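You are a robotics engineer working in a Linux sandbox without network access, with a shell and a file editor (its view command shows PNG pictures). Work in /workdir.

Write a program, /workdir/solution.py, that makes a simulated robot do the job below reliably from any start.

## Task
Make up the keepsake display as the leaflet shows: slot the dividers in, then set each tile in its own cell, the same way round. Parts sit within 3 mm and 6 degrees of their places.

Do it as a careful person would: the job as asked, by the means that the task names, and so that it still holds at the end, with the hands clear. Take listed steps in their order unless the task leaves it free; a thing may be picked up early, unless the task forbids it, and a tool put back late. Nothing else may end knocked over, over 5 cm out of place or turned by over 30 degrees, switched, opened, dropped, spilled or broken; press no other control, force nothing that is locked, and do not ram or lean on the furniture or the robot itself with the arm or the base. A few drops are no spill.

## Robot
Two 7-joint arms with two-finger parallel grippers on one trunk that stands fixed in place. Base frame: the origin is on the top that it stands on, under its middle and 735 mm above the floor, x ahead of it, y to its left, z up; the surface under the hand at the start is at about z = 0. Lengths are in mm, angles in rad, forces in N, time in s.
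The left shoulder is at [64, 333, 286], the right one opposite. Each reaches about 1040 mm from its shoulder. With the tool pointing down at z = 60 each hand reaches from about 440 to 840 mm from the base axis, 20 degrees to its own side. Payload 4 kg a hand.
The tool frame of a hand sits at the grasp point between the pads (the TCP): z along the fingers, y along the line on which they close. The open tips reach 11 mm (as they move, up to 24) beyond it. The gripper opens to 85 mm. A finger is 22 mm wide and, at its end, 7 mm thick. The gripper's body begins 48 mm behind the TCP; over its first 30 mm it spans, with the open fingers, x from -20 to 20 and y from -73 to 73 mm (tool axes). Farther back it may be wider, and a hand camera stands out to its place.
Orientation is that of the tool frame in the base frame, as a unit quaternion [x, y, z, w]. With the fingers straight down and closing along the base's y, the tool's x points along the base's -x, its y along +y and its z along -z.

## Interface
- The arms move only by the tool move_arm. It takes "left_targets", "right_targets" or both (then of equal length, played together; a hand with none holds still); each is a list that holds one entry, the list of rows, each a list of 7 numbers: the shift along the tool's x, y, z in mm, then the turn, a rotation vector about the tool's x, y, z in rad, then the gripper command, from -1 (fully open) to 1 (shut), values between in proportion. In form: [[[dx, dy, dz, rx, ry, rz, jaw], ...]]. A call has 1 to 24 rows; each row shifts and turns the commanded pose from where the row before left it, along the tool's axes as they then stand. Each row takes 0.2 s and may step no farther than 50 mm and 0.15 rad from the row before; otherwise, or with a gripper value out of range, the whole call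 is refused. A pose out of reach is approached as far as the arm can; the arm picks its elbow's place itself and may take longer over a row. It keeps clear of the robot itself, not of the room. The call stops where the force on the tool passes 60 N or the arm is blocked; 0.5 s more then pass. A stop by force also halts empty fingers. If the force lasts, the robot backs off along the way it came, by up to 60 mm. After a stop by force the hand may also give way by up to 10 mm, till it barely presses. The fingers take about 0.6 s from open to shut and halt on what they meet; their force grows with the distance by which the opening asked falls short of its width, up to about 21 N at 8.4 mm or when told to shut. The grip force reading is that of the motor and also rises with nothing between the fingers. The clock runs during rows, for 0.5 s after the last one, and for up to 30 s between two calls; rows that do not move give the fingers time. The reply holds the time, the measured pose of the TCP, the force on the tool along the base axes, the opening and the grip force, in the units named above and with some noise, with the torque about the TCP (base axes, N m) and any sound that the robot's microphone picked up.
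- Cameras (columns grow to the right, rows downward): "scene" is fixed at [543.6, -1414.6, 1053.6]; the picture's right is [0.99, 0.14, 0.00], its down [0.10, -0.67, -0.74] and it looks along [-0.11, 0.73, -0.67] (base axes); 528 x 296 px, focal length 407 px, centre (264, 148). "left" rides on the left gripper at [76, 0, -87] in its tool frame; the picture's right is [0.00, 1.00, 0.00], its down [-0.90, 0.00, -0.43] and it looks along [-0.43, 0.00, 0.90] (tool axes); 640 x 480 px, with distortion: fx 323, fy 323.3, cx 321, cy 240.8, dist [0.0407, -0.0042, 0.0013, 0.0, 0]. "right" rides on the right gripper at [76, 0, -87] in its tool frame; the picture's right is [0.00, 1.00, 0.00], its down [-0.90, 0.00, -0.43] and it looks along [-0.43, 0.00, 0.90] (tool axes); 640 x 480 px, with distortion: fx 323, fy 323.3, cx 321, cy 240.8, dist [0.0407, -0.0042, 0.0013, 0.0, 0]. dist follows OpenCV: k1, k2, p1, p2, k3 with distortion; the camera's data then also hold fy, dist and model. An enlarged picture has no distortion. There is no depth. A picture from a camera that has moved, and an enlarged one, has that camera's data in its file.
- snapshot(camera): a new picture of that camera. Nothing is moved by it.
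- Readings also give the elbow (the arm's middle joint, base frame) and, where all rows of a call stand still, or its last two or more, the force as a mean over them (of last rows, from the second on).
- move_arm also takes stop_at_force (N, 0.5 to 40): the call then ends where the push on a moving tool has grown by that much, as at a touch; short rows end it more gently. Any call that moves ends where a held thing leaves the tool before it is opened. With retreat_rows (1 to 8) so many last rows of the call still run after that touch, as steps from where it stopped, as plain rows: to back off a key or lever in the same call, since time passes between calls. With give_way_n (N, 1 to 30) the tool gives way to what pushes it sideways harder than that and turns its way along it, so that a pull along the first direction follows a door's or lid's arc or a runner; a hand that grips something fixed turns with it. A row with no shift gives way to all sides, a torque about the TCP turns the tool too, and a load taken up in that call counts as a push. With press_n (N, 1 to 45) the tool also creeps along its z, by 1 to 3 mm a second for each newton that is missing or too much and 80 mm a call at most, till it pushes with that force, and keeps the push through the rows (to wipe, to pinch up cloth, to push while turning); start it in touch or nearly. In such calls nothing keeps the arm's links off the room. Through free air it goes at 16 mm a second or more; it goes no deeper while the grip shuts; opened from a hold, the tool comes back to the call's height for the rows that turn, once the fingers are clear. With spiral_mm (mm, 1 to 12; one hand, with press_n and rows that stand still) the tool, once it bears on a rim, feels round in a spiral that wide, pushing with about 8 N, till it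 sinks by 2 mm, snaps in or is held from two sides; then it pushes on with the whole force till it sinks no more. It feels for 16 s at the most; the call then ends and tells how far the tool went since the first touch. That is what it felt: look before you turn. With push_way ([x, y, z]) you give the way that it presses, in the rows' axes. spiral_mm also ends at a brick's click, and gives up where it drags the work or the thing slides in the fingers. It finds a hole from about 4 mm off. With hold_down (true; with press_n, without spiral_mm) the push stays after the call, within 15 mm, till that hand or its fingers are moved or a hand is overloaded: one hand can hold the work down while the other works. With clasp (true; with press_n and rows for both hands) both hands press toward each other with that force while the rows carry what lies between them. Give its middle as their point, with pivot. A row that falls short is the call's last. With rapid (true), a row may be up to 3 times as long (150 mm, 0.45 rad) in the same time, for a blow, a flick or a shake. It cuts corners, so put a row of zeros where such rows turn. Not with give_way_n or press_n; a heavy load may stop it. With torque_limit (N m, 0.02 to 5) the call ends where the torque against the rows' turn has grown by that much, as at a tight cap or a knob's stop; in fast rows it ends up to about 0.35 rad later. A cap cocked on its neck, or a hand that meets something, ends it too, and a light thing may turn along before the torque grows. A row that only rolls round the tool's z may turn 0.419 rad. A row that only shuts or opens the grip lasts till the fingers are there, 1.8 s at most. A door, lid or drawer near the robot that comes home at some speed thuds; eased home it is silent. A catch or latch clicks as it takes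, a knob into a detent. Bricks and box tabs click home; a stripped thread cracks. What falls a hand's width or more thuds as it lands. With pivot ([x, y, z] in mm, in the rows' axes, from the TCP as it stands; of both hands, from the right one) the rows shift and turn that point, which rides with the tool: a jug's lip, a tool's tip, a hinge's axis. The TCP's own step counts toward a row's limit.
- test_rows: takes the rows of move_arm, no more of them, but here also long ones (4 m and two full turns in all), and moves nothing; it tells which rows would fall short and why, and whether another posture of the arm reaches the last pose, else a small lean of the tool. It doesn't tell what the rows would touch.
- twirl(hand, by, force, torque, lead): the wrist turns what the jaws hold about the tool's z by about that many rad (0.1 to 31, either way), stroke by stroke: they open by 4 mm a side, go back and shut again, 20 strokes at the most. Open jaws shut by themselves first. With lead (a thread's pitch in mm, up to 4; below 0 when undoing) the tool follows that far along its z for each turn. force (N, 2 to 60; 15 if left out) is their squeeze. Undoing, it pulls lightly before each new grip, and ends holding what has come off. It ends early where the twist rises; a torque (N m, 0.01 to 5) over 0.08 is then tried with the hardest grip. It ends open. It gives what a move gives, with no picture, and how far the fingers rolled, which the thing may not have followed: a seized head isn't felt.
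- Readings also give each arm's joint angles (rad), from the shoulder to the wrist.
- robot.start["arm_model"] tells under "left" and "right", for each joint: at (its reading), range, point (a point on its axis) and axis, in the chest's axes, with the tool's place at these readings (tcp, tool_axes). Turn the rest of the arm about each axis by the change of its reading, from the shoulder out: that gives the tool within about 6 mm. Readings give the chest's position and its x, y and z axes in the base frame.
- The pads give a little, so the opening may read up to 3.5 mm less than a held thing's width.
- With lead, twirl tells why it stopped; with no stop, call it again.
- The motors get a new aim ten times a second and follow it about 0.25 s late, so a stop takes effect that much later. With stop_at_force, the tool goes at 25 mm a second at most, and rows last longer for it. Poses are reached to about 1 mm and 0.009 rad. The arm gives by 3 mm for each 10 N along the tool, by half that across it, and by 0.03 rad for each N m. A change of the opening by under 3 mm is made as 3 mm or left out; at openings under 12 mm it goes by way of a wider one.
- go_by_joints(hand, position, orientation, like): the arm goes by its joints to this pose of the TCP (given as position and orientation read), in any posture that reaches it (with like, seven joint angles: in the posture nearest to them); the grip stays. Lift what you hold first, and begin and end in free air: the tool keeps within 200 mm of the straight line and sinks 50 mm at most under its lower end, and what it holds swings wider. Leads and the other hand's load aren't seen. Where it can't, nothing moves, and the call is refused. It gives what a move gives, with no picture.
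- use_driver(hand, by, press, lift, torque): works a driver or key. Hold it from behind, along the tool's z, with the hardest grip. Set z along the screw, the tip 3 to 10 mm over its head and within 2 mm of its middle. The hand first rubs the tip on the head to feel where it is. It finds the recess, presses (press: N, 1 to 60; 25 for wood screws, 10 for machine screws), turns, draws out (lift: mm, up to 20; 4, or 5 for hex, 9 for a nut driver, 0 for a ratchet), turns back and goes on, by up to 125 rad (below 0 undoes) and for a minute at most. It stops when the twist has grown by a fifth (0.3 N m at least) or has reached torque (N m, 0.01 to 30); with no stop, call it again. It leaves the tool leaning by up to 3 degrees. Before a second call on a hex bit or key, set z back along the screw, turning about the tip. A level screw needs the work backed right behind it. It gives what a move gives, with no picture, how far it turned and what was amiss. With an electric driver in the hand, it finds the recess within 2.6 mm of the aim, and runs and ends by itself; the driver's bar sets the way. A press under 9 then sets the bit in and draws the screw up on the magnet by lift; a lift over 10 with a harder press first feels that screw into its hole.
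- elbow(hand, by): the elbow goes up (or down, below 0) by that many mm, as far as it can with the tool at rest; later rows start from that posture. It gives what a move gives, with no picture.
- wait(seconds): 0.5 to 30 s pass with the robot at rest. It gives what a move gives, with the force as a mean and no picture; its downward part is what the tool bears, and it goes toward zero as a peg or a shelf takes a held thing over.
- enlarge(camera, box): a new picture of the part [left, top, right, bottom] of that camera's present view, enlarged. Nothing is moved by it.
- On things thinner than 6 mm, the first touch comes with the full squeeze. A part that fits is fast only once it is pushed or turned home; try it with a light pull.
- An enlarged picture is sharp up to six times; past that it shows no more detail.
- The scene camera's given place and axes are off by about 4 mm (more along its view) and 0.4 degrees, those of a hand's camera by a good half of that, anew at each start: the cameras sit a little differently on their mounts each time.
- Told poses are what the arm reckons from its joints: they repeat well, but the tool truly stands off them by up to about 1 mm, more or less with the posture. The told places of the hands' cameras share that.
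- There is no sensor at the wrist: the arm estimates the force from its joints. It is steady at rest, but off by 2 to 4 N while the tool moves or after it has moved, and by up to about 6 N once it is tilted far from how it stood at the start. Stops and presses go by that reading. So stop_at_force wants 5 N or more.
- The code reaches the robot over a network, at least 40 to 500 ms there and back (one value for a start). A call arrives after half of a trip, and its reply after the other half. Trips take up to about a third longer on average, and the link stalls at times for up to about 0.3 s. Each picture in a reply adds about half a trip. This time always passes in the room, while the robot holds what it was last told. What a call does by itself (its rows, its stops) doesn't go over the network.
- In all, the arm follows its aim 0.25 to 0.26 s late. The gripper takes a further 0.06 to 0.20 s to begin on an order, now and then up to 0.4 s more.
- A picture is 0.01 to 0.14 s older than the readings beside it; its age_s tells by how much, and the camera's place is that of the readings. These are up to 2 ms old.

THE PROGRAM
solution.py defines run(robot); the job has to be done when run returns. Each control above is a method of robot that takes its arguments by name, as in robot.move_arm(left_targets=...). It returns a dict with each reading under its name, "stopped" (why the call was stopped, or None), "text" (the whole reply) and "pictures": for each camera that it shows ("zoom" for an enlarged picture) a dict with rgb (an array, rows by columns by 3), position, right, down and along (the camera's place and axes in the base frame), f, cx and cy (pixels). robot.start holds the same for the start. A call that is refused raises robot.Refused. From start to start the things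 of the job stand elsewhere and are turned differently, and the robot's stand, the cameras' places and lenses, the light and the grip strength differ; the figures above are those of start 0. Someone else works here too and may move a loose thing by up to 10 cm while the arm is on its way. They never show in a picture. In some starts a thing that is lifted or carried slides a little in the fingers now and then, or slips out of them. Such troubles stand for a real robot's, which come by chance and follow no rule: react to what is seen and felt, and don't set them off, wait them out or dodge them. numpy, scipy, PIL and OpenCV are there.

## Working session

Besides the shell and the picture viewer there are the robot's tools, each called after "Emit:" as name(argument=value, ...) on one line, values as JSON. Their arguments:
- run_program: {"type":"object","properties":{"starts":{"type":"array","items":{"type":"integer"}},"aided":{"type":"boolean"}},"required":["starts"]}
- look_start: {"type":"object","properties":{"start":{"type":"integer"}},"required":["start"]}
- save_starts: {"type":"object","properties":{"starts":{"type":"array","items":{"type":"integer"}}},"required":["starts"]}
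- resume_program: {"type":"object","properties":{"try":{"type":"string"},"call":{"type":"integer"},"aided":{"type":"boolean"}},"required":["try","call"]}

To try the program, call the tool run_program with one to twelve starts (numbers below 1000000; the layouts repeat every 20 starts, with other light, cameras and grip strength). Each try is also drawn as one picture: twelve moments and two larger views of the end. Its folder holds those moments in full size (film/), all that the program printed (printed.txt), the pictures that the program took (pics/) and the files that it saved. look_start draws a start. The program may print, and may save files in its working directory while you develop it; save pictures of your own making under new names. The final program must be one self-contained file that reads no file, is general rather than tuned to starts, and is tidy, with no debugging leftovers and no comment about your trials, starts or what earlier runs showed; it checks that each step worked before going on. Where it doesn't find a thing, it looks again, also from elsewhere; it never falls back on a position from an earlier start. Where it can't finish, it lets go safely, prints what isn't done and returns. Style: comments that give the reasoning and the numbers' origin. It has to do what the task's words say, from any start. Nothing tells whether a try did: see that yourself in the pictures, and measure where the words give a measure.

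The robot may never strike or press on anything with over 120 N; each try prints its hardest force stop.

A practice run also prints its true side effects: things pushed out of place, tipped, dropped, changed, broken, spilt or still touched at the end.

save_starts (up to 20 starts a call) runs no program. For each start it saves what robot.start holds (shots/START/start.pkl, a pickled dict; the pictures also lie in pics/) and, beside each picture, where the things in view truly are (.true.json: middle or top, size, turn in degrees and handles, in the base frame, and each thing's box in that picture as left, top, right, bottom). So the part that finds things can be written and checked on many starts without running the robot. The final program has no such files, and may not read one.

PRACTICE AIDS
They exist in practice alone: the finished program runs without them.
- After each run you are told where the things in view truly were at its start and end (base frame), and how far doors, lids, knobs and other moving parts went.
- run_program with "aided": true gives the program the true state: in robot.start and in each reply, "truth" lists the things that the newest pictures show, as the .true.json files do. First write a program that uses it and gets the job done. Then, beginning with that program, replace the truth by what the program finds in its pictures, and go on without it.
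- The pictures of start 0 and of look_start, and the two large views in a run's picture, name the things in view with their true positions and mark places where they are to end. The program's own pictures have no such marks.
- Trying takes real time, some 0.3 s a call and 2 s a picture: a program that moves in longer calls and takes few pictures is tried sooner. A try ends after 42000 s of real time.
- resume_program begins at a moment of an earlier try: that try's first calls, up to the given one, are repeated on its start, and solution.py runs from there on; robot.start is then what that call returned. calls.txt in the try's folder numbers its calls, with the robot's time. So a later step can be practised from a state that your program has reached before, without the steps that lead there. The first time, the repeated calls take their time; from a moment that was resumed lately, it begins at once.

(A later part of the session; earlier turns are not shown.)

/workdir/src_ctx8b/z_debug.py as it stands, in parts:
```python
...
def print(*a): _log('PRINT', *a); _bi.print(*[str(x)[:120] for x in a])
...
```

View /workdir/runs/036_start417/film.png

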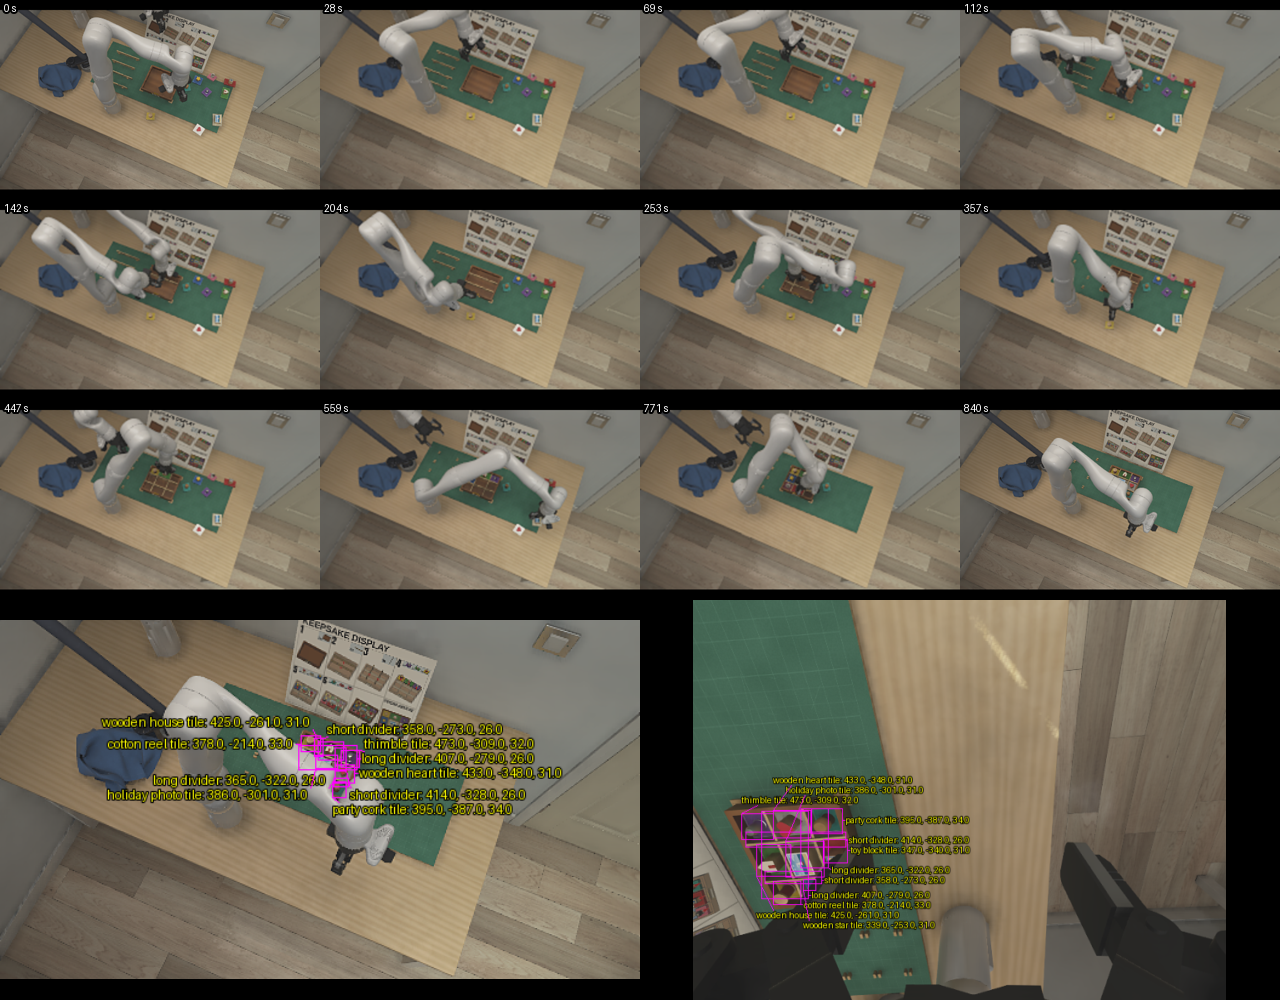

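Emit:
run_program(starts=[500,501,502,503,504,505,506,507,508,509])

```text
start 500: the program ran to its end; ended at 665 s after 465 calls; force stops 0; side effects: none; picture: runs/037_start500/film.png
truly, at the start (base frame, mm): long divider middle [110.0, -187.0, 21.0], turned -45.0 degrees; long divider middle [159.0, -138.0, 21.0], turned -45.0 degrees; short divider middle [209.0, -88.0, 21.0], turned -45.0 degrees; short divider middle [258.0, -39.0, 21.0], turned -45.0 degrees; cotton reel tile middle [361.0, -486.0, 28.0], turned 106.0 degrees; wooden house tile middle [663.0, -426.0, 26.0], turned 29.0 degrees; thimble tile middle [694.0, -494.0, 27.0], turned -40.0 degrees; wooden star tile middle [573.0, -361.0, 26.0], turned -45.0 degrees; holiday photo tile middle [436.0, -597.0, 24.0], turned -16.0 degrees; wooden heart tile middle [563.0, -700.0, 26.0], turned -135.0 degrees; paper rose tile middle [694.0, -616.0, 21.0], turned 55.0 degrees; toy block tile middle [802.0, -493.0, 24.0], turned -48.0 degrees; party cork tile middle [513.0, -488.0, 29.0], turned -6.0 degrees; keepsake display leaflet middle [575.0, -111.0, 133.0], turned -45.0 degrees; keepsake frame middle [385.0, -301.0, 24.0], turned -45.0 degrees; project board middle [385.0, -301.0, 10.0], turned -45.0 degrees
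truly, at the end (base frame, mm): long divider middle [406.0, -279.0, 26.0], turned -45.0 degrees; long divider middle [364.0, -321.0, 26.0], turned -45.0 degrees; short divider middle [413.0, -328.0, 26.0], turned -135.0 degrees; short divider middle [358.0, -272.0, 26.0], turned 45.0 degrees; cotton reel tile middle [377.0, -213.0, 33.0], turned 135.0 degrees; wooden house tile middle [424.0, -261.0, 31.0], turned -45.0 degrees; thimble tile middle [471.0, -309.0, 32.0], turned -45.0 degrees; wooden star tile middle [338.0, -252.0, 31.0], turned -45.0 degrees; holiday photo tile middle [385.0, -300.0, 31.0], turned -45.0 degrees; wooden heart tile middle [432.0, -348.0, 31.0], turned -45.0 degrees; paper rose tile middle [299.0, -291.0, 31.0], turned -46.0 degrees; toy block tile middle [346.0, -339.0, 31.0], turned 135.0 degrees; party cork tile middle [393.0, -386.0, 34.0], turned -45.0 degrees
Trying again: the star has moved.
The display is made up.

start 501: the program ran to its end; ended at 755 s after 452 calls; force stops 0; side effects: none; picture: runs/037_start501/film.png
truly, at the start (base frame, mm): long divider middle [110.0, -187.0, 21.0], turned -45.0 degrees; long divider middle [159.0, -138.0, 21.0], turned -45.0 degrees; short divider middle [209.0, -88.0, 21.0], turned -45.0 degrees; short divider middle [258.0, -39.0, 21.0], turned -45.0 degrees; cotton reel tile middle [373.0, -482.0, 28.0], turned 11.0 degrees; wooden house tile middle [727.0, -400.0, 24.0], turned 66.0 degrees; thimble tile middle [658.0, -593.0, 27.0], turned 64.0 degrees; wooden star tile middle [470.0, -474.0, 26.0], turned -46.0 degrees; holiday photo tile middle [539.0, -691.0, 25.0], turned 150.0 degrees; wooden heart tile middle [442.0, -605.0, 23.0],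 turned -148.0 degrees; paper rose tile middle [771.0, -516.0, 25.0], turned -9.0 degrees; toy block tile middle [580.0, -495.0, 26.0], turned -45.0 degrees; party cork tile middle [528.0, -420.0, 29.0], turned -25.0 degrees; keepsake display leaflet middle [575.0, -111.0, 133.0], turned -45.0 degrees; keepsake frame middle [385.0, -301.0, 24.0], turned -45.0 degrees; project board middle [385.0, -301.0, 10.0], turned -45.0 degrees
truly, at the end (base frame, mm): long divider middle [406.0, -279.0, 26.0], turned -45.0 degrees; long divider middle [364.0, -322.0, 26.0], turned -45.0 degrees; short divider middle [412.0, -328.0, 26.0], turned -135.0 degrees; short divider middle [357.0, -273.0, 26.0], turned 45.0 degrees; cotton reel tile middle [377.0, -215.0, 33.0], turned 135.0 degrees; wooden house tile middle [424.0, -262.0, 31.0], turned -45.0 degrees; thimble tile middle [471.0, -310.0, 32.0], turned 135.0 degrees; wooden star tile middle [338.0, -254.0, 31.0], turned -45.0 degrees; holiday photo tile middle [385.0, -300.0, 31.0], turned -45.0 degrees; wooden heart tile middle [432.0, -349.0, 31.0], turned -45.0 degrees; paper rose tile middle [298.0, -293.0, 31.0], turned -44.0 degrees; toy block tile middle [346.0, -340.0, 31.0], turned -45.0 degrees; party cork tile middle [394.0, -387.0, 34.0], turned -45.0 degrees
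The display is made up.

start 502: the program ran to its end; ended at 655 s after 484 calls; force stops 0; side effects: none; picture: runs/037_start502/film.png
truly, at the start (base frame, mm): long divider middle [110.0, -187.0, 21.0], turned -45.0 degrees; long divider middle [159.0, -138.0, 21.0], turned -45.0 degrees; short divider middle [209.0, -88.0, 21.0], turned -45.0 degrees; short divider middle [258.0, -39.0, 21.0], turned -45.0 degrees; cotton reel tile middle [291.0, -528.0, 19.0], turned 169.0 degrees; wooden house tile middle [643.0, -431.0, 26.0], turned -45.0 degrees; thimble tile middle [728.0, -520.0, 27.0], turned -143.0 degrees; wooden star tile middle [573.0, -361.0, 26.0], turned -45.0 degrees; holiday photo tile middle [529.0, -668.0, 26.0], turned 16.0 degrees; wooden heart tile middle [611.0, -626.0, 26.0], turned -50.0 degrees; paper rose tile middle [742.0, -417.0, 24.0], turned 83.0 degrees; toy block tile middle [549.0, -477.0, 26.0], turned 164.0 degrees; party cork tile middle [497.0, -398.0, 29.0], turned -39.0 degrees; keepsake display leaflet middle [597.0, -119.0, 133.0], turned -45.0 degrees; keepsake frame middle [385.0, -301.0, 24.0], turned -45.0 degrees; project board middle [385.0, -301.0, 10.0], turned -45.0 degrees
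truly, at the end (base frame, mm): long divider middle [364.0, -322.0, 26.0], turned -45.0 degrees; long divider middle [406.0, -279.0, 26.0], turned -45.0 degrees; short divider middle [358.0, -273.0, 26.0], turned 45.0 degrees; short divider middle [413.0, -328.0, 26.0], turned 45.0 degrees; cotton reel tile middle [377.0, -214.0, 33.0], turned 135.0 degrees; wooden house tile middle [424.0, -261.0, 31.0], turned -45.0 degrees; thimble tile middle [472.0, -308.0, 32.0], turned -45.0 degrees; wooden star tile middle [337.0, -253.0, 31.0], turned -45.0 degrees; holiday photo tile middle [386.0, -301.0, 31.0], turned -45.0 degrees; wooden heart tile middle [433.0, -348.0, 31.0], turned -45.0 degrees; paper rose tile middle [299.0, -292.0, 31.0], turned -46.0 degrees; toy block tile middle [347.0, -339.0, 31.0], turned 135.0 degrees; party cork tile middle [394.0, -387.0, 34.0], turned 135.0 degrees
The display is made up.

start 503: the program ran to its end; ended at 652 s after 437 calls; force stops 0; side effects: none; picture: runs/037_start503/film.png
truly, at the start (base frame, mm): long divider middle [110.0, -187.0, 21.0], turned -45.0 degrees; long divider middle [159.0, -138.0, 21.0], turned -45.0 degrees; short divider middle [209.0, -88.0, 21.0], turned -45.0 degrees; short divider middle [258.0, -39.0, 21.0], turned -45.0 degrees; cotton reel tile middle [254.0, -490.0, 19.0], turned 131.0 degrees; wooden house tile middle [643.0, -431.0, 26.0], turned -45.0 degrees; thimble tile middle [677.0, -525.0, 27.0], turned -88.0 degrees; wooden star tile middle [604.0, -356.0, 26.0], turned -140.0 degrees; holiday photo tile middle [478.0, -566.0, 26.0], turned -64.0 degrees; wooden heart tile middle [619.0, -659.0, 26.0], turned 149.0 degrees; paper rose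 tile middle [763.0, -459.0, 26.0], turned -110.0 degrees; toy block tile middle [556.0, -459.0, 26.0], turned 117.0 degrees; party cork tile middle [487.0, -216.0, 29.0], turned 144.0 degrees; keepsake display leaflet middle [575.0, -111.0, 133.0], turned -45.0 degrees; keepsake frame middle [385.0, -301.0, 24.0], turned -45.0 degrees; project board middle [385.0, -301.0, 10.0], turned -45.0 degrees
truly, at the end (base frame, mm): long divider middle [407.0, -279.0, 26.0], turned -45.0 degrees; long divider middle [365.0, -321.0, 26.0], turned -45.0 degrees; short divider middle [358.0, -273.0, 26.0], turned 45.0 degrees; short divider middle [413.0, -328.0, 26.0], turned 45.0 degrees; cotton reel tile middle [378.0, -214.0, 33.0], turned 135.0 degrees; wooden house tile middle [425.0, -261.0, 31.0], turned -45.0 degrees; thimble tile middle [471.0, -309.0, 32.0], turned -45.0 degrees; wooden star tile middle [338.0, -253.0, 31.0], turned -45.0 degrees; holiday photo tile middle [386.0, -300.0, 31.0], turned -45.0 degrees; wooden heart tile middle [434.0, -347.0, 31.0], turned -45.0 degrees; paper rose tile middle [299.0, -292.0, 31.0], turned -45.0 degrees; toy block tile middle [347.0, -339.0, 31.0], turned 135.0 degrees; party cork tile middle [395.0, -387.0, 34.0], turned -45.0 degrees
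The display is made up.

start 504: the program ran to its end; ended at 624 s after 441 calls; force stops 0; side effects: none; picture: runs/037_start504/film.png
truly, at the start (base frame, mm): long divider middle [110.0, -187.0, 21.0], turned -45.0 degrees; long divider middle [159.0, -138.0, 21.0], turned -45.0 degrees; short divider middle [209.0, -88.0, 21.0], turned -45.0 degrees; short divider middle [258.0, -39.0, 21.0], turned -45.0 degrees; cotton reel tile middle [425.0, -593.0, 25.0], turned 165.0 degrees; wooden house tile middle [657.0, -443.0, 26.0], turned -150.0 degrees; thimble tile middle [648.0, -564.0, 27.0], turned -45.0 degrees; wooden star tile middle [489.0, -405.0, 26.0], turned 43.0 degrees; holiday photo tile middle [434.0, -482.0, 26.0], turned -60.0 degrees; wooden heart tile middle [550.0, -720.0, 23.0], turned -7.0 degrees; paper rose tile middle [754.0, -501.0, 26.0], turned -167.0 degrees; toy block tile middle [566.0, -485.0, 26.0], turned -74.0 degrees; party cork tile middle [547.0, -275.0, 29.0], turned 148.0 degrees; keepsake display leaflet middle [572.0, -95.0, 133.0], turned -45.0 degrees; keepsake frame middle [385.0, -301.0, 24.0], turned -45.0 degrees; project board middle [385.0, -301.0, 10.0], turned -45.0 degrees
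truly, at the end (base frame, mm): long divider middle [364.0, -321.0, 26.0], turned -45.0 degrees; long divider middle [406.0, -279.0, 26.0], turned -45.0 degrees; short divider middle [413.0, -328.0, 26.0], turned -135.0 degrees; short divider middle [357.0, -273.0, 26.0], turned 45.0 degrees; cotton reel tile middle [376.0, -214.0, 33.0], turned -45.0 degrees; wooden house tile middle [424.0, -262.0, 31.0], turned -45.0 degrees; thimble tile middle [472.0, -308.0, 32.0], turned -45.0 degrees; wooden star tile middle [337.0, -253.0, 31.0], turned -45.0 degrees; holiday photo tile middle [385.0, -300.0, 31.0], turned -45.0 degrees; wooden heart tile middle [432.0, -347.0, 31.0], turned -45.0 degrees; paper rose tile middle [298.0, -292.0, 31.0], turned -45.0 degrees; toy block tile middle [346.0, -339.0, 31.0], turned -45.0 degrees; party cork tile middle [394.0, -387.0, 34.0], turned -45.0 degrees
The display is made up.

start 505: the program ran to its end; ended at 677 s after 448 calls; force stops 0; side effects: none; picture: runs/037_start505/film.png
truly, at the start (base frame, mm): long divider middle [110.0, -187.0, 21.0], turned -45.0 degrees; long divider middle [159.0, -138.0, 21.0], turned -45.0 degrees; short divider middle [209.0, -88.0, 21.0], turned -45.0 degrees; short divider middle [258.0, -39.0, 21.0], turned -45.0 degrees; cotton reel tile middle [459.0, -599.0, 28.0], turned -135.0 degrees; wooden house tile middle [634.0, -607.0, 26.0], turned 54.0 degrees; thimble tile middle [691.0, -364.0, 24.0], turned 151.0 degrees; wooden star tile middle [573.0, -361.0, 26.0], turned -45.0 degrees; holiday photo tile middle [213.0, -465.0, 17.0], turned -122.0 degrees; wooden heart tile middle [439.0, -707.0, 17.0], turned -8.0 degrees; paper rose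 tile middle [801.0, -500.0, 22.0], turned 122.0 degrees; toy block tile middle [622.0, -496.0, 26.0], turned -126.0 degrees; party cork tile middle [509.0, -424.0, 29.0], turned -45.0 degrees; keepsake display leaflet middle [575.0, -111.0, 133.0], turned -45.0 degrees; keepsake frame middle [385.0, -301.0, 24.0], turned -45.0 degrees; project board middle [385.0, -301.0, 10.0], turned -45.0 degrees
truly, at the end (base frame, mm): long divider middle [365.0, -322.0, 26.0], turned -45.0 degrees; long divider middle [407.0, -279.0, 26.0], turned -45.0 degrees; short divider middle [413.0, -328.0, 26.0], turned -135.0 degrees; short divider middle [358.0, -273.0, 26.0], turned 45.0 degrees; cotton reel tile middle [378.0, -215.0, 33.0], turned -45.0 degrees; wooden house tile middle [425.0, -262.0, 31.0], turned -45.0 degrees; thimble tile middle [472.0, -309.0, 32.0], turned -45.0 degrees; wooden star tile middle [338.0, -253.0, 31.0], turned -45.0 degrees; holiday photo tile middle [387.0, -300.0, 31.0], turned -45.0 degrees; wooden heart tile middle [433.0, -348.0, 31.0], turned -45.0 degrees; paper rose tile middle [299.0, -292.0, 31.0], turned -46.0 degrees; toy block tile middle [347.0, -340.0, 31.0], turned -45.0 degrees; party cork tile middle [394.0, -387.0, 34.0], turned 135.0 degrees
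The display is made up.

start 506: the program ran to its end; ended at 690 s after 469 calls; force stops 0; side effects: none; picture: runs/037_start506/film.png
truly, at the start (base frame, mm): long divider middle [110.0, -187.0, 21.0], turned -45.0 degrees; long divider middle [159.0, -138.0, 21.0], turned -45.0 degrees; short divider middle [209.0, -88.0, 21.0], turned -45.0 degrees; short divider middle [258.0, -39.0, 21.0], turned -45.0 degrees; cotton reel tile middle [309.0, -466.0, 26.0], turned 162.0 degrees; wooden house tile middle [719.0, -395.0, 24.0], turned -180.0 degrees; thimble tile middle [680.0, -578.0, 27.0], turned 5.0 degrees; wooden star tile middle [580.0, -344.0, 26.0], turned -13.0 degrees; holiday photo tile middle [426.0, -612.0, 22.0], turned -5.0 degrees; wooden heart tile middle [603.0, -693.0, 24.0], turned -139.0 degrees; paper rose tile middle [787.0, -452.0, 22.0], turned 117.0 degrees; toy block tile middle [605.0, -464.0, 26.0], turned -68.0 degrees; party cork tile middle [494.0, -424.0, 29.0], turned -79.0 degrees; keepsake display leaflet middle [575.0, -111.0, 133.0], turned -45.0 degrees; keepsake frame middle [385.0, -301.0, 24.0], turned -45.0 degrees; project board middle [385.0, -301.0, 10.0], turned -45.0 degrees
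truly, at the end (base frame, mm): long divider middle [407.0, -279.0, 26.0], turned -45.0 degrees; long divider middle [364.0, -322.0, 26.0], turned -45.0 degrees; short divider middle [358.0, -273.0, 26.0], turned 45.0 degrees; short divider middle [413.0, -328.0, 26.0], turned 45.0 degrees; cotton reel tile middle [377.0, -213.0, 33.0], turned 135.0 degrees; wooden house tile middle [424.0, -262.0, 31.0], turned -46.0 degrees; thimble tile middle [471.0, -310.0, 32.0], turned -45.0 degrees; wooden star tile middle [339.0, -253.0, 31.0], turned -45.0 degrees; holiday photo tile middle [385.0, -301.0, 31.0], turned -45.0 degrees; wooden heart tile middle [433.0, -348.0, 31.0], turned -45.0 degrees; paper rose tile middle [298.0, -291.0, 31.0], turned -45.0 degrees; toy block tile middle [346.0, -339.0, 31.0], turned -46.0 degrees; party cork tile middle [393.0, -386.0, 34.0], turned 134.0 degrees
Trying again: the toy block is not between the fingers.
The display is made up.

start 507: the program ran to its end; ended at 855 s after 470 calls; force stops 0; side effects: none; picture: runs/037_start507/film.png
truly, at the start (base frame, mm): long divider middle [110.0, -187.0, 21.0], turned -45.0 degrees; long divider middle [159.0, -138.0, 21.0], turned -45.0 degrees; short divider middle [209.0, -88.0, 21.0], turned -45.0 degrees; short divider middle [258.0, -39.0, 21.0], turned -45.0 degrees; cotton reel tile middle [556.0, -630.0, 28.0], turned 46.0 degrees; wooden house tile middle [658.0, -408.0, 26.0], turned 122.0 degrees; thimble tile middle [717.0, -577.0, 25.0], turned -19.0 degrees; wooden star tile middle [540.0, -392.0, 26.0], turned 161.0 degrees; holiday photo tile middle [431.0, -590.0, 24.0], turned -149.0 degrees; wooden heart tile middle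 [333.0, -497.0, 23.0], turned -128.0 degrees; paper rose tile middle [735.0, -465.0, 26.0], turned -119.0 degrees; toy block tile middle [593.0, -524.0, 26.0], turned 133.0 degrees; party cork tile middle [473.0, -431.0, 29.0], turned 140.0 degrees; keepsake display leaflet middle [605.0, -137.0, 133.0], turned -45.0 degrees; keepsake frame middle [385.0, -301.0, 24.0], turned -45.0 degrees; project board middle [385.0, -301.0, 10.0], turned -45.0 degrees
truly, at the end (base frame, mm): long divider middle [407.0, -280.0, 26.0], turned -45.0 degrees; long divider middle [365.0, -322.0, 26.0], turned -45.0 degrees; short divider middle [414.0, -328.0, 26.0], turned -135.0 degrees; short divider middle [358.0, -273.0, 26.0], turned 45.0 degrees; cotton reel tile middle [377.0, -214.0, 33.0], turned 135.0 degrees; wooden house tile middle [424.0, -262.0, 31.0], turned -44.0 degrees; thimble tile middle [472.0, -310.0, 32.0], turned -44.0 degrees; wooden star tile middle [338.0, -254.0, 31.0], turned -45.0 degrees; holiday photo tile middle [386.0, -301.0, 31.0], turned -45.0 degrees; wooden heart tile middle [434.0, -348.0, 31.0], turned -45.0 degrees; paper rose tile middle [299.0, -292.0, 31.0], turned -45.0 degrees; toy block tile middle [347.0, -339.0, 31.0], turned 135.0 degrees; party cork tile middle [395.0, -387.0, 34.0], turned 135.0 degrees
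Trying again: the photo has moved.
The display is made up.

start 508: the program ran to its end; ended at 744 s after 459 calls; force stops 0; side effects: none; picture: runs/037_start508/film.png
truly, at the start (base frame, mm): long divider middle [110.0, -187.0, 21.0], turned -45.0 degrees; long divider middle [159.0, -138.0, 21.0], turned -45.0 degrees; short divider middle [209.0, -88.0, 21.0], turned -45.0 degrees; short divider middle [258.0, -39.0, 21.0], turned -45.0 degrees; cotton reel tile middle [491.0, -522.0, 28.0], turned 70.0 degrees; wooden house tile middle [747.0, -542.0, 25.0], turned -25.0 degrees; thimble tile middle [706.0, -418.0, 27.0], turned -40.0 degrees; wooden star tile middle [573.0, -361.0, 26.0], turned -45.0 degrees; holiday photo tile middle [494.0, -646.0, 25.0], turned 161.0 degrees; wooden heart tile middle [596.0, -702.0, 24.0], turned -166.0 degrees; paper rose tile middle [785.0, -458.0, 23.0], turned -103.0 degrees; toy block tile middle [610.0, -472.0, 26.0], turned -144.0 degrees; party cork tile middle [509.0, -424.0, 29.0], turned -45.0 degrees; keepsake display leaflet middle [575.0, -111.0, 133.0], turned -45.0 degrees; keepsake frame middle [385.0, -301.0, 24.0], turned -45.0 degrees; project board middle [385.0, -301.0, 10.0], turned -45.0 degrees
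truly, at the end (base frame, mm): long divider middle [406.0, -279.0, 26.0], turned -45.0 degrees; long divider middle [364.0, -321.0, 26.0], turned -45.0 degrees; short divider middle [358.0, -272.0, 26.0], turned 45.0 degrees; short divider middle [413.0, -328.0, 26.0], turned -135.0 degrees; cotton reel tile middle [377.0, -214.0, 33.0], turned 135.0 degrees; wooden house tile middle [424.0, -262.0, 31.0], turned -45.0 degrees; thimble tile middle [472.0, -309.0, 32.0], turned -45.0 degrees; wooden star tile middle [338.0, -253.0, 31.0], turned -45.0 degrees; holiday photo tile middle [385.0, -300.0, 31.0], turned -45.0 degrees; wooden heart tile middle [433.0, -348.0, 31.0], turned -45.0 degrees; paper rose tile middle [300.0, -292.0, 31.0], turned -46.0 degrees; toy block tile middle [347.0, -339.0, 31.0], turned -45.0 degrees; party cork tile middle [394.0, -387.0, 34.0], turned 135.0 degrees
The display is made up.

start 509: the program ran to its end; ended at 683 s after 446 calls; force stops 0; side effects: none; picture: runs/037_start509/film.png
truly, at the start (base frame, mm): long divider middle [110.0, -187.0, 21.0], turned -45.0 degrees; long divider middle [159.0, -138.0, 21.0], turned -45.0 degrees; short divider middle [209.0, -88.0, 21.0], turned -45.0 degrees; short divider middle [258.0, -39.0, 21.0], turned -45.0 degrees; cotton reel tile middle [355.0, -527.0, 24.0], turned 49.0 degrees; wooden house tile middle [643.0, -431.0, 26.0], turned -45.0 degrees; thimble tile middle [665.0, -600.0, 27.0], turned -60.0 degrees; wooden star tile middle [550.0, -341.0, 26.0], turned -55.0 degrees; holiday photo tile middle [593.0, -677.0, 26.0], turned 71.0 degrees; wooden heart tile middle [320.0, -427.0, 26.0], turned 67.0 degrees; paper rose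 tile middle [762.0, -457.0, 26.0], turned 115.0 degrees; toy block tile middle [580.0, -495.0, 26.0], turned -45.0 degrees; party cork tile middle [511.0, -446.0, 29.0], turned -35.0 degrees; keepsake display leaflet middle [575.0, -111.0, 133.0], turned -45.0 degrees; keepsake frame middle [385.0, -301.0, 24.0], turned -45.0 degrees; project board middle [385.0, -301.0, 10.0], turned -45.0 degrees
truly, at the end (base frame, mm): long divider middle [407.0, -279.0, 26.0], turned -45.0 degrees; long divider middle [364.0, -321.0, 26.0], turned -45.0 degrees; short divider middle [358.0, -272.0, 26.0], turned 45.0 degrees; short divider middle [413.0, -328.0, 26.0], turned 45.0 degrees; cotton reel tile middle [377.0, -214.0, 33.0], turned 135.0 degrees; wooden house tile middle [424.0, -261.0, 31.0], turned -45.0 degrees; thimble tile middle [471.0, -308.0, 32.0], turned 135.0 degrees; wooden star tile middle [338.0, -252.0, 31.0], turned -45.0 degrees; holiday photo tile middle [385.0, -300.0, 31.0], turned -45.0 degrees; wooden heart tile middle [432.0, -347.0, 31.0], turned -45.0 degrees; paper rose tile middle [299.0, -292.0, 31.0], turned -45.0 degrees; toy block tile middle [346.0, -339.0, 31.0], turned -45.0 degrees; party cork tile middle [393.0, -386.0, 34.0], turned -45.0 degrees
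The display is made up.
```

```bash
cd /workdir && grep -n "def make_kit" -A48 solution.py; python3 - <<'E'
import numpy as np
ends={
500:[(406,-279),(364,-321),(413,-328),(358,-272),(377,-213),(424,-261),(471,-309),(338,-252),(385,-300),(432,-348),(299,-291),(346,-339),(393,-386)],
501:[(406,-279),(364,-322),(412,-328),(357,-273),(377,-215),(424,-262),(471,-310),(338,-254),(385,-300),(432,-349),(298,-293),(346,-340),(394,-387)],
502:[(406,-279),(364,-322),(413,-328),(358,-273),(377,-214),(424,-261),(472,-308),(337,-253),(386,-301),(433,-348),(299,-292),(347,-339),(394,-387)],
503:[(407,-279),(365,-321),(413,-328),(358,-273),(378,-214),(425,-261),(471,-309),(338,-253),(386,-300),(434,-347),(299,-292),(347,-339),(395,-387)],
504:[(406,-279),(364,-321),(413,-328),(357,-273),(376,-214),(424,-262),(472,-308),(337,-253),(385,-300),(432,-347),(298,-292),(346,-339),(394,-387)],
505:[(407,-279),(365,-322),(413,-328),(358,-273),(378,-215),(425,-262),(472,-309),(338,-253),(387,-300),(433,-348),(299,-292),(347,-340),(394,-387)],
506:[(407,-279),(364,-322),(413,-328),(358,-273),(377,-213),(424,-262),(471,-310),(339,-253),(385,-301),(433,-348),(298,-291),(346,-339),(393,-386)],
507:[(407,-280),(365,-322),(414,-328),(358,-273),(377,-214),(424,-262),(472,-310),(338,-254),(386,-301),(434,-348),(299,-292),(347,-339),(395,-387)],
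508:[(406,-279),(364,-321),(413,-328),(358,-272),(377,-214),(424,-262),(472,-309),(338,-253),(385,-300),(433,-348),(300,-292),(347,-339),(394,-387)],
509:[(407,-279),(364,-321),(413,-328),(358,-272),(377,-214),(424,-261),(471,-308),(338,-252),(385,-300),(432,-347),(299,-292),(346,-339),(393,-386)]}
c=s=np.sqrt(.5); R=np.array([[c,s],[-s,c]])
loc=np.array([(np.array(v)-[385.3,-300.6])@R for v in ends.values()])
print(loc.mean(0).round(1)); print('max spread',np.linalg.norm(loc-loc.mean(0),axis=2).max().round(2))
E
grep -il "thud\|left the tool" runs/037_start50*/printed.txt runs/037_start50*/calls.txt; head -5 runs/037_start506/calls.txt; md5sum solution.py
```

```text
917:def make_kit():
918-    """The dividers and tiles in the leaflet's order, each with its seat in the frame's axes."""
919-    dividers = [Divider('long divider', 192, SLOT_X, True, flat(0, y, 0, 0)) for y in (SLOT_Y, -SLOT_Y)]
920-    dividers += [Divider('short divider', 162, SLOT_Y, False, flat(x, 0, 0, np.pi / 2)) for x in (-SLOT_X, SLOT_X)]
921-
922-    points = np.pi / 2 + np.arange(10) * np.pi / 5
923-    star = rays(points, [15.0, 8.4] * 5)
924-    house = [(-11, -14), (11, -14), (11, 3), (0, 15), (-11, 3)]
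925-    lobe = [(11.5, -1.3), (13.3, 1.7), (13.7, 4.3), (13.2, 7), (11.5, 9.6), (9, 11.2), (6.2, 11.6), (3.5, 11)]
926-    heart = [(0, -13), *lobe, (0, 8.5), *[(-x, y) for x, y in lobe[::-1]]]
927-    petals = rays(np.add.outer(np.arange(7) * 2 * np.pi / 7, (0.74, 0.84, 0.94)).ravel(), 12.8)
928-    across, along = 0.0, np.pi / 2
929-    # The rows of the leaflet's plan "from above", from the back of the frame to its name plate.
930-    rows = [
931-        [Tile('cotton reel', (50, 44), circle(12), 28, all_round(24))
932-         .coloured('yellow', 'pine').lined().topped(circle(12)),
933-         Tile('house', (72, 44), house, 24, [(across, 22, 0), (along, 29, 0.5)])
934-         .coloured('green', 'white pine red').lined().topped(house).headed('red', [(0, -8), (0, -10), (0, -12)]),
935-         Tile('thimble', (50, 44), circle(9.5), 26, all_round(19))
936-         .coloured('purple', 'grey white black').lined()],
937-        # A star is held by one point against the two opposite ones, a heart by its point against its lobes.
938-        [Tile('star', (50, 54), star, 24, [(a, 27.1, 1.4) for a in points[::2]])
939-         .coloured('blue sky', 'yellow').lined().topped(star).headed('yellow', 0.75 * star[::2]),
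940-         Tile('photo', (72, 54), rectangle(46, 34), 24, [(along, 34, 0), (across, 46, 0)])
941-         .coloured('white pine', 'sky blue').topped(rectangle(42, 30), rectangle(45.5, 33.6))
942-         .headed('sky', [(x, y) for x in range(-18, 19, 6) for y in (11, 13)]),
943-         Tile('heart', (50, 54), heart, 24, [(along, 24.6, -0.7), (across, 27.4, 0)])
944-         .coloured('white', 'red').topped(heart).headed('red', [(-9.5, 7), (-7, 9), (7, 9), (9.5, 7)])],
945-        [Tile('rose', (50, 44), circle(14), 23, all_round(24))
946-         .coloured('pink', 'grey white').lined().headed('grey', petals, 19),
947-         Tile('toy block', (72, 44), rectangle(24, 24), 24, [(across, 24, 0), (along, 24, 0)])
948-         .coloured('red', 'pine white blue sky').lined().topped(rectangle(18, 18), circle(4.8, 12)),
949-         Tile('cork', (50, 44), circle(12), 29, all_round(24))
950-         .coloured('teal', 'brown pine').lined()]]
951-    # Each cell is 2 mm larger than its tile, and the dividers between them are 4 mm thick.
952-    for row, y in zip(rows, (55, 0, -55)):
953-        for tile, x in zip(row, (-67, 0, 67)):
954-            tile.seat = flat(x, y, PLATE - FRAME_DEPTH, 0)
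955-    return dividers, [tile for row in rows for tile in row]
956-
957-
958-def tip_reach(opening):
959-    """How far the finger tips stand beyond the TCP. They swing on links of 57 mm: 11 mm open, 24 mm shut."""
960-    return 23.6 - 57.0 + np.sqrt(57.0 ** 2 - (opening / 2 - 6.5) ** 2)
961-
962-
963-def finger_solids(opening):
964-    """Pads, the links behind them and the palm, in the tool's frame (outlines taken off pictures of the hand)."""
965-    inner, tip = opening / 2, tip_reach(opening)
[[ -0.2  30.2]
 [ -0.1 -29.6]
 [ 39.    0.2]
 [-39.2   0.3]
 [-67.   55.4]
 [ -0.1  55.1]
 [ 66.9  55. ]
 [-67.2   0.1]
 [ -0.1   0.4]
 [ 67.    0.2]
 [-67.3 -55. ]
 [ -0.1 -54.7]
 [ 67.  -54.8]]
max spread 1.53
1 1.0 s move_arm
2 2.0 s move_arm
3 2.8 s move_arm
4 10.2 s go_by_joints
5 11.1 s move_arm
f8749224093edc0cc48956aa3d3a741d  solution.py
```

View /workdir/runs/037_start506/film.png

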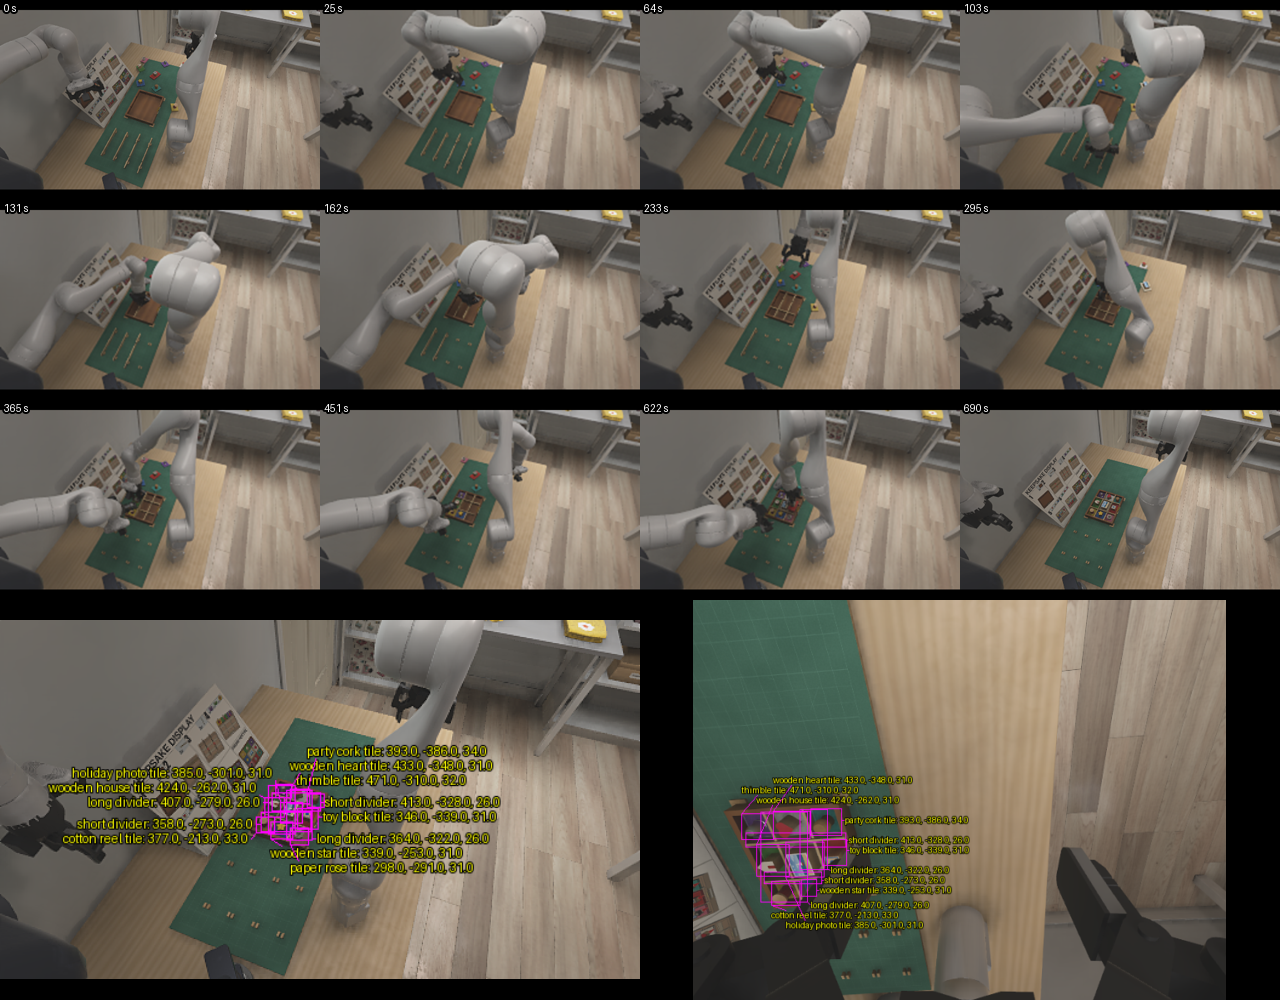

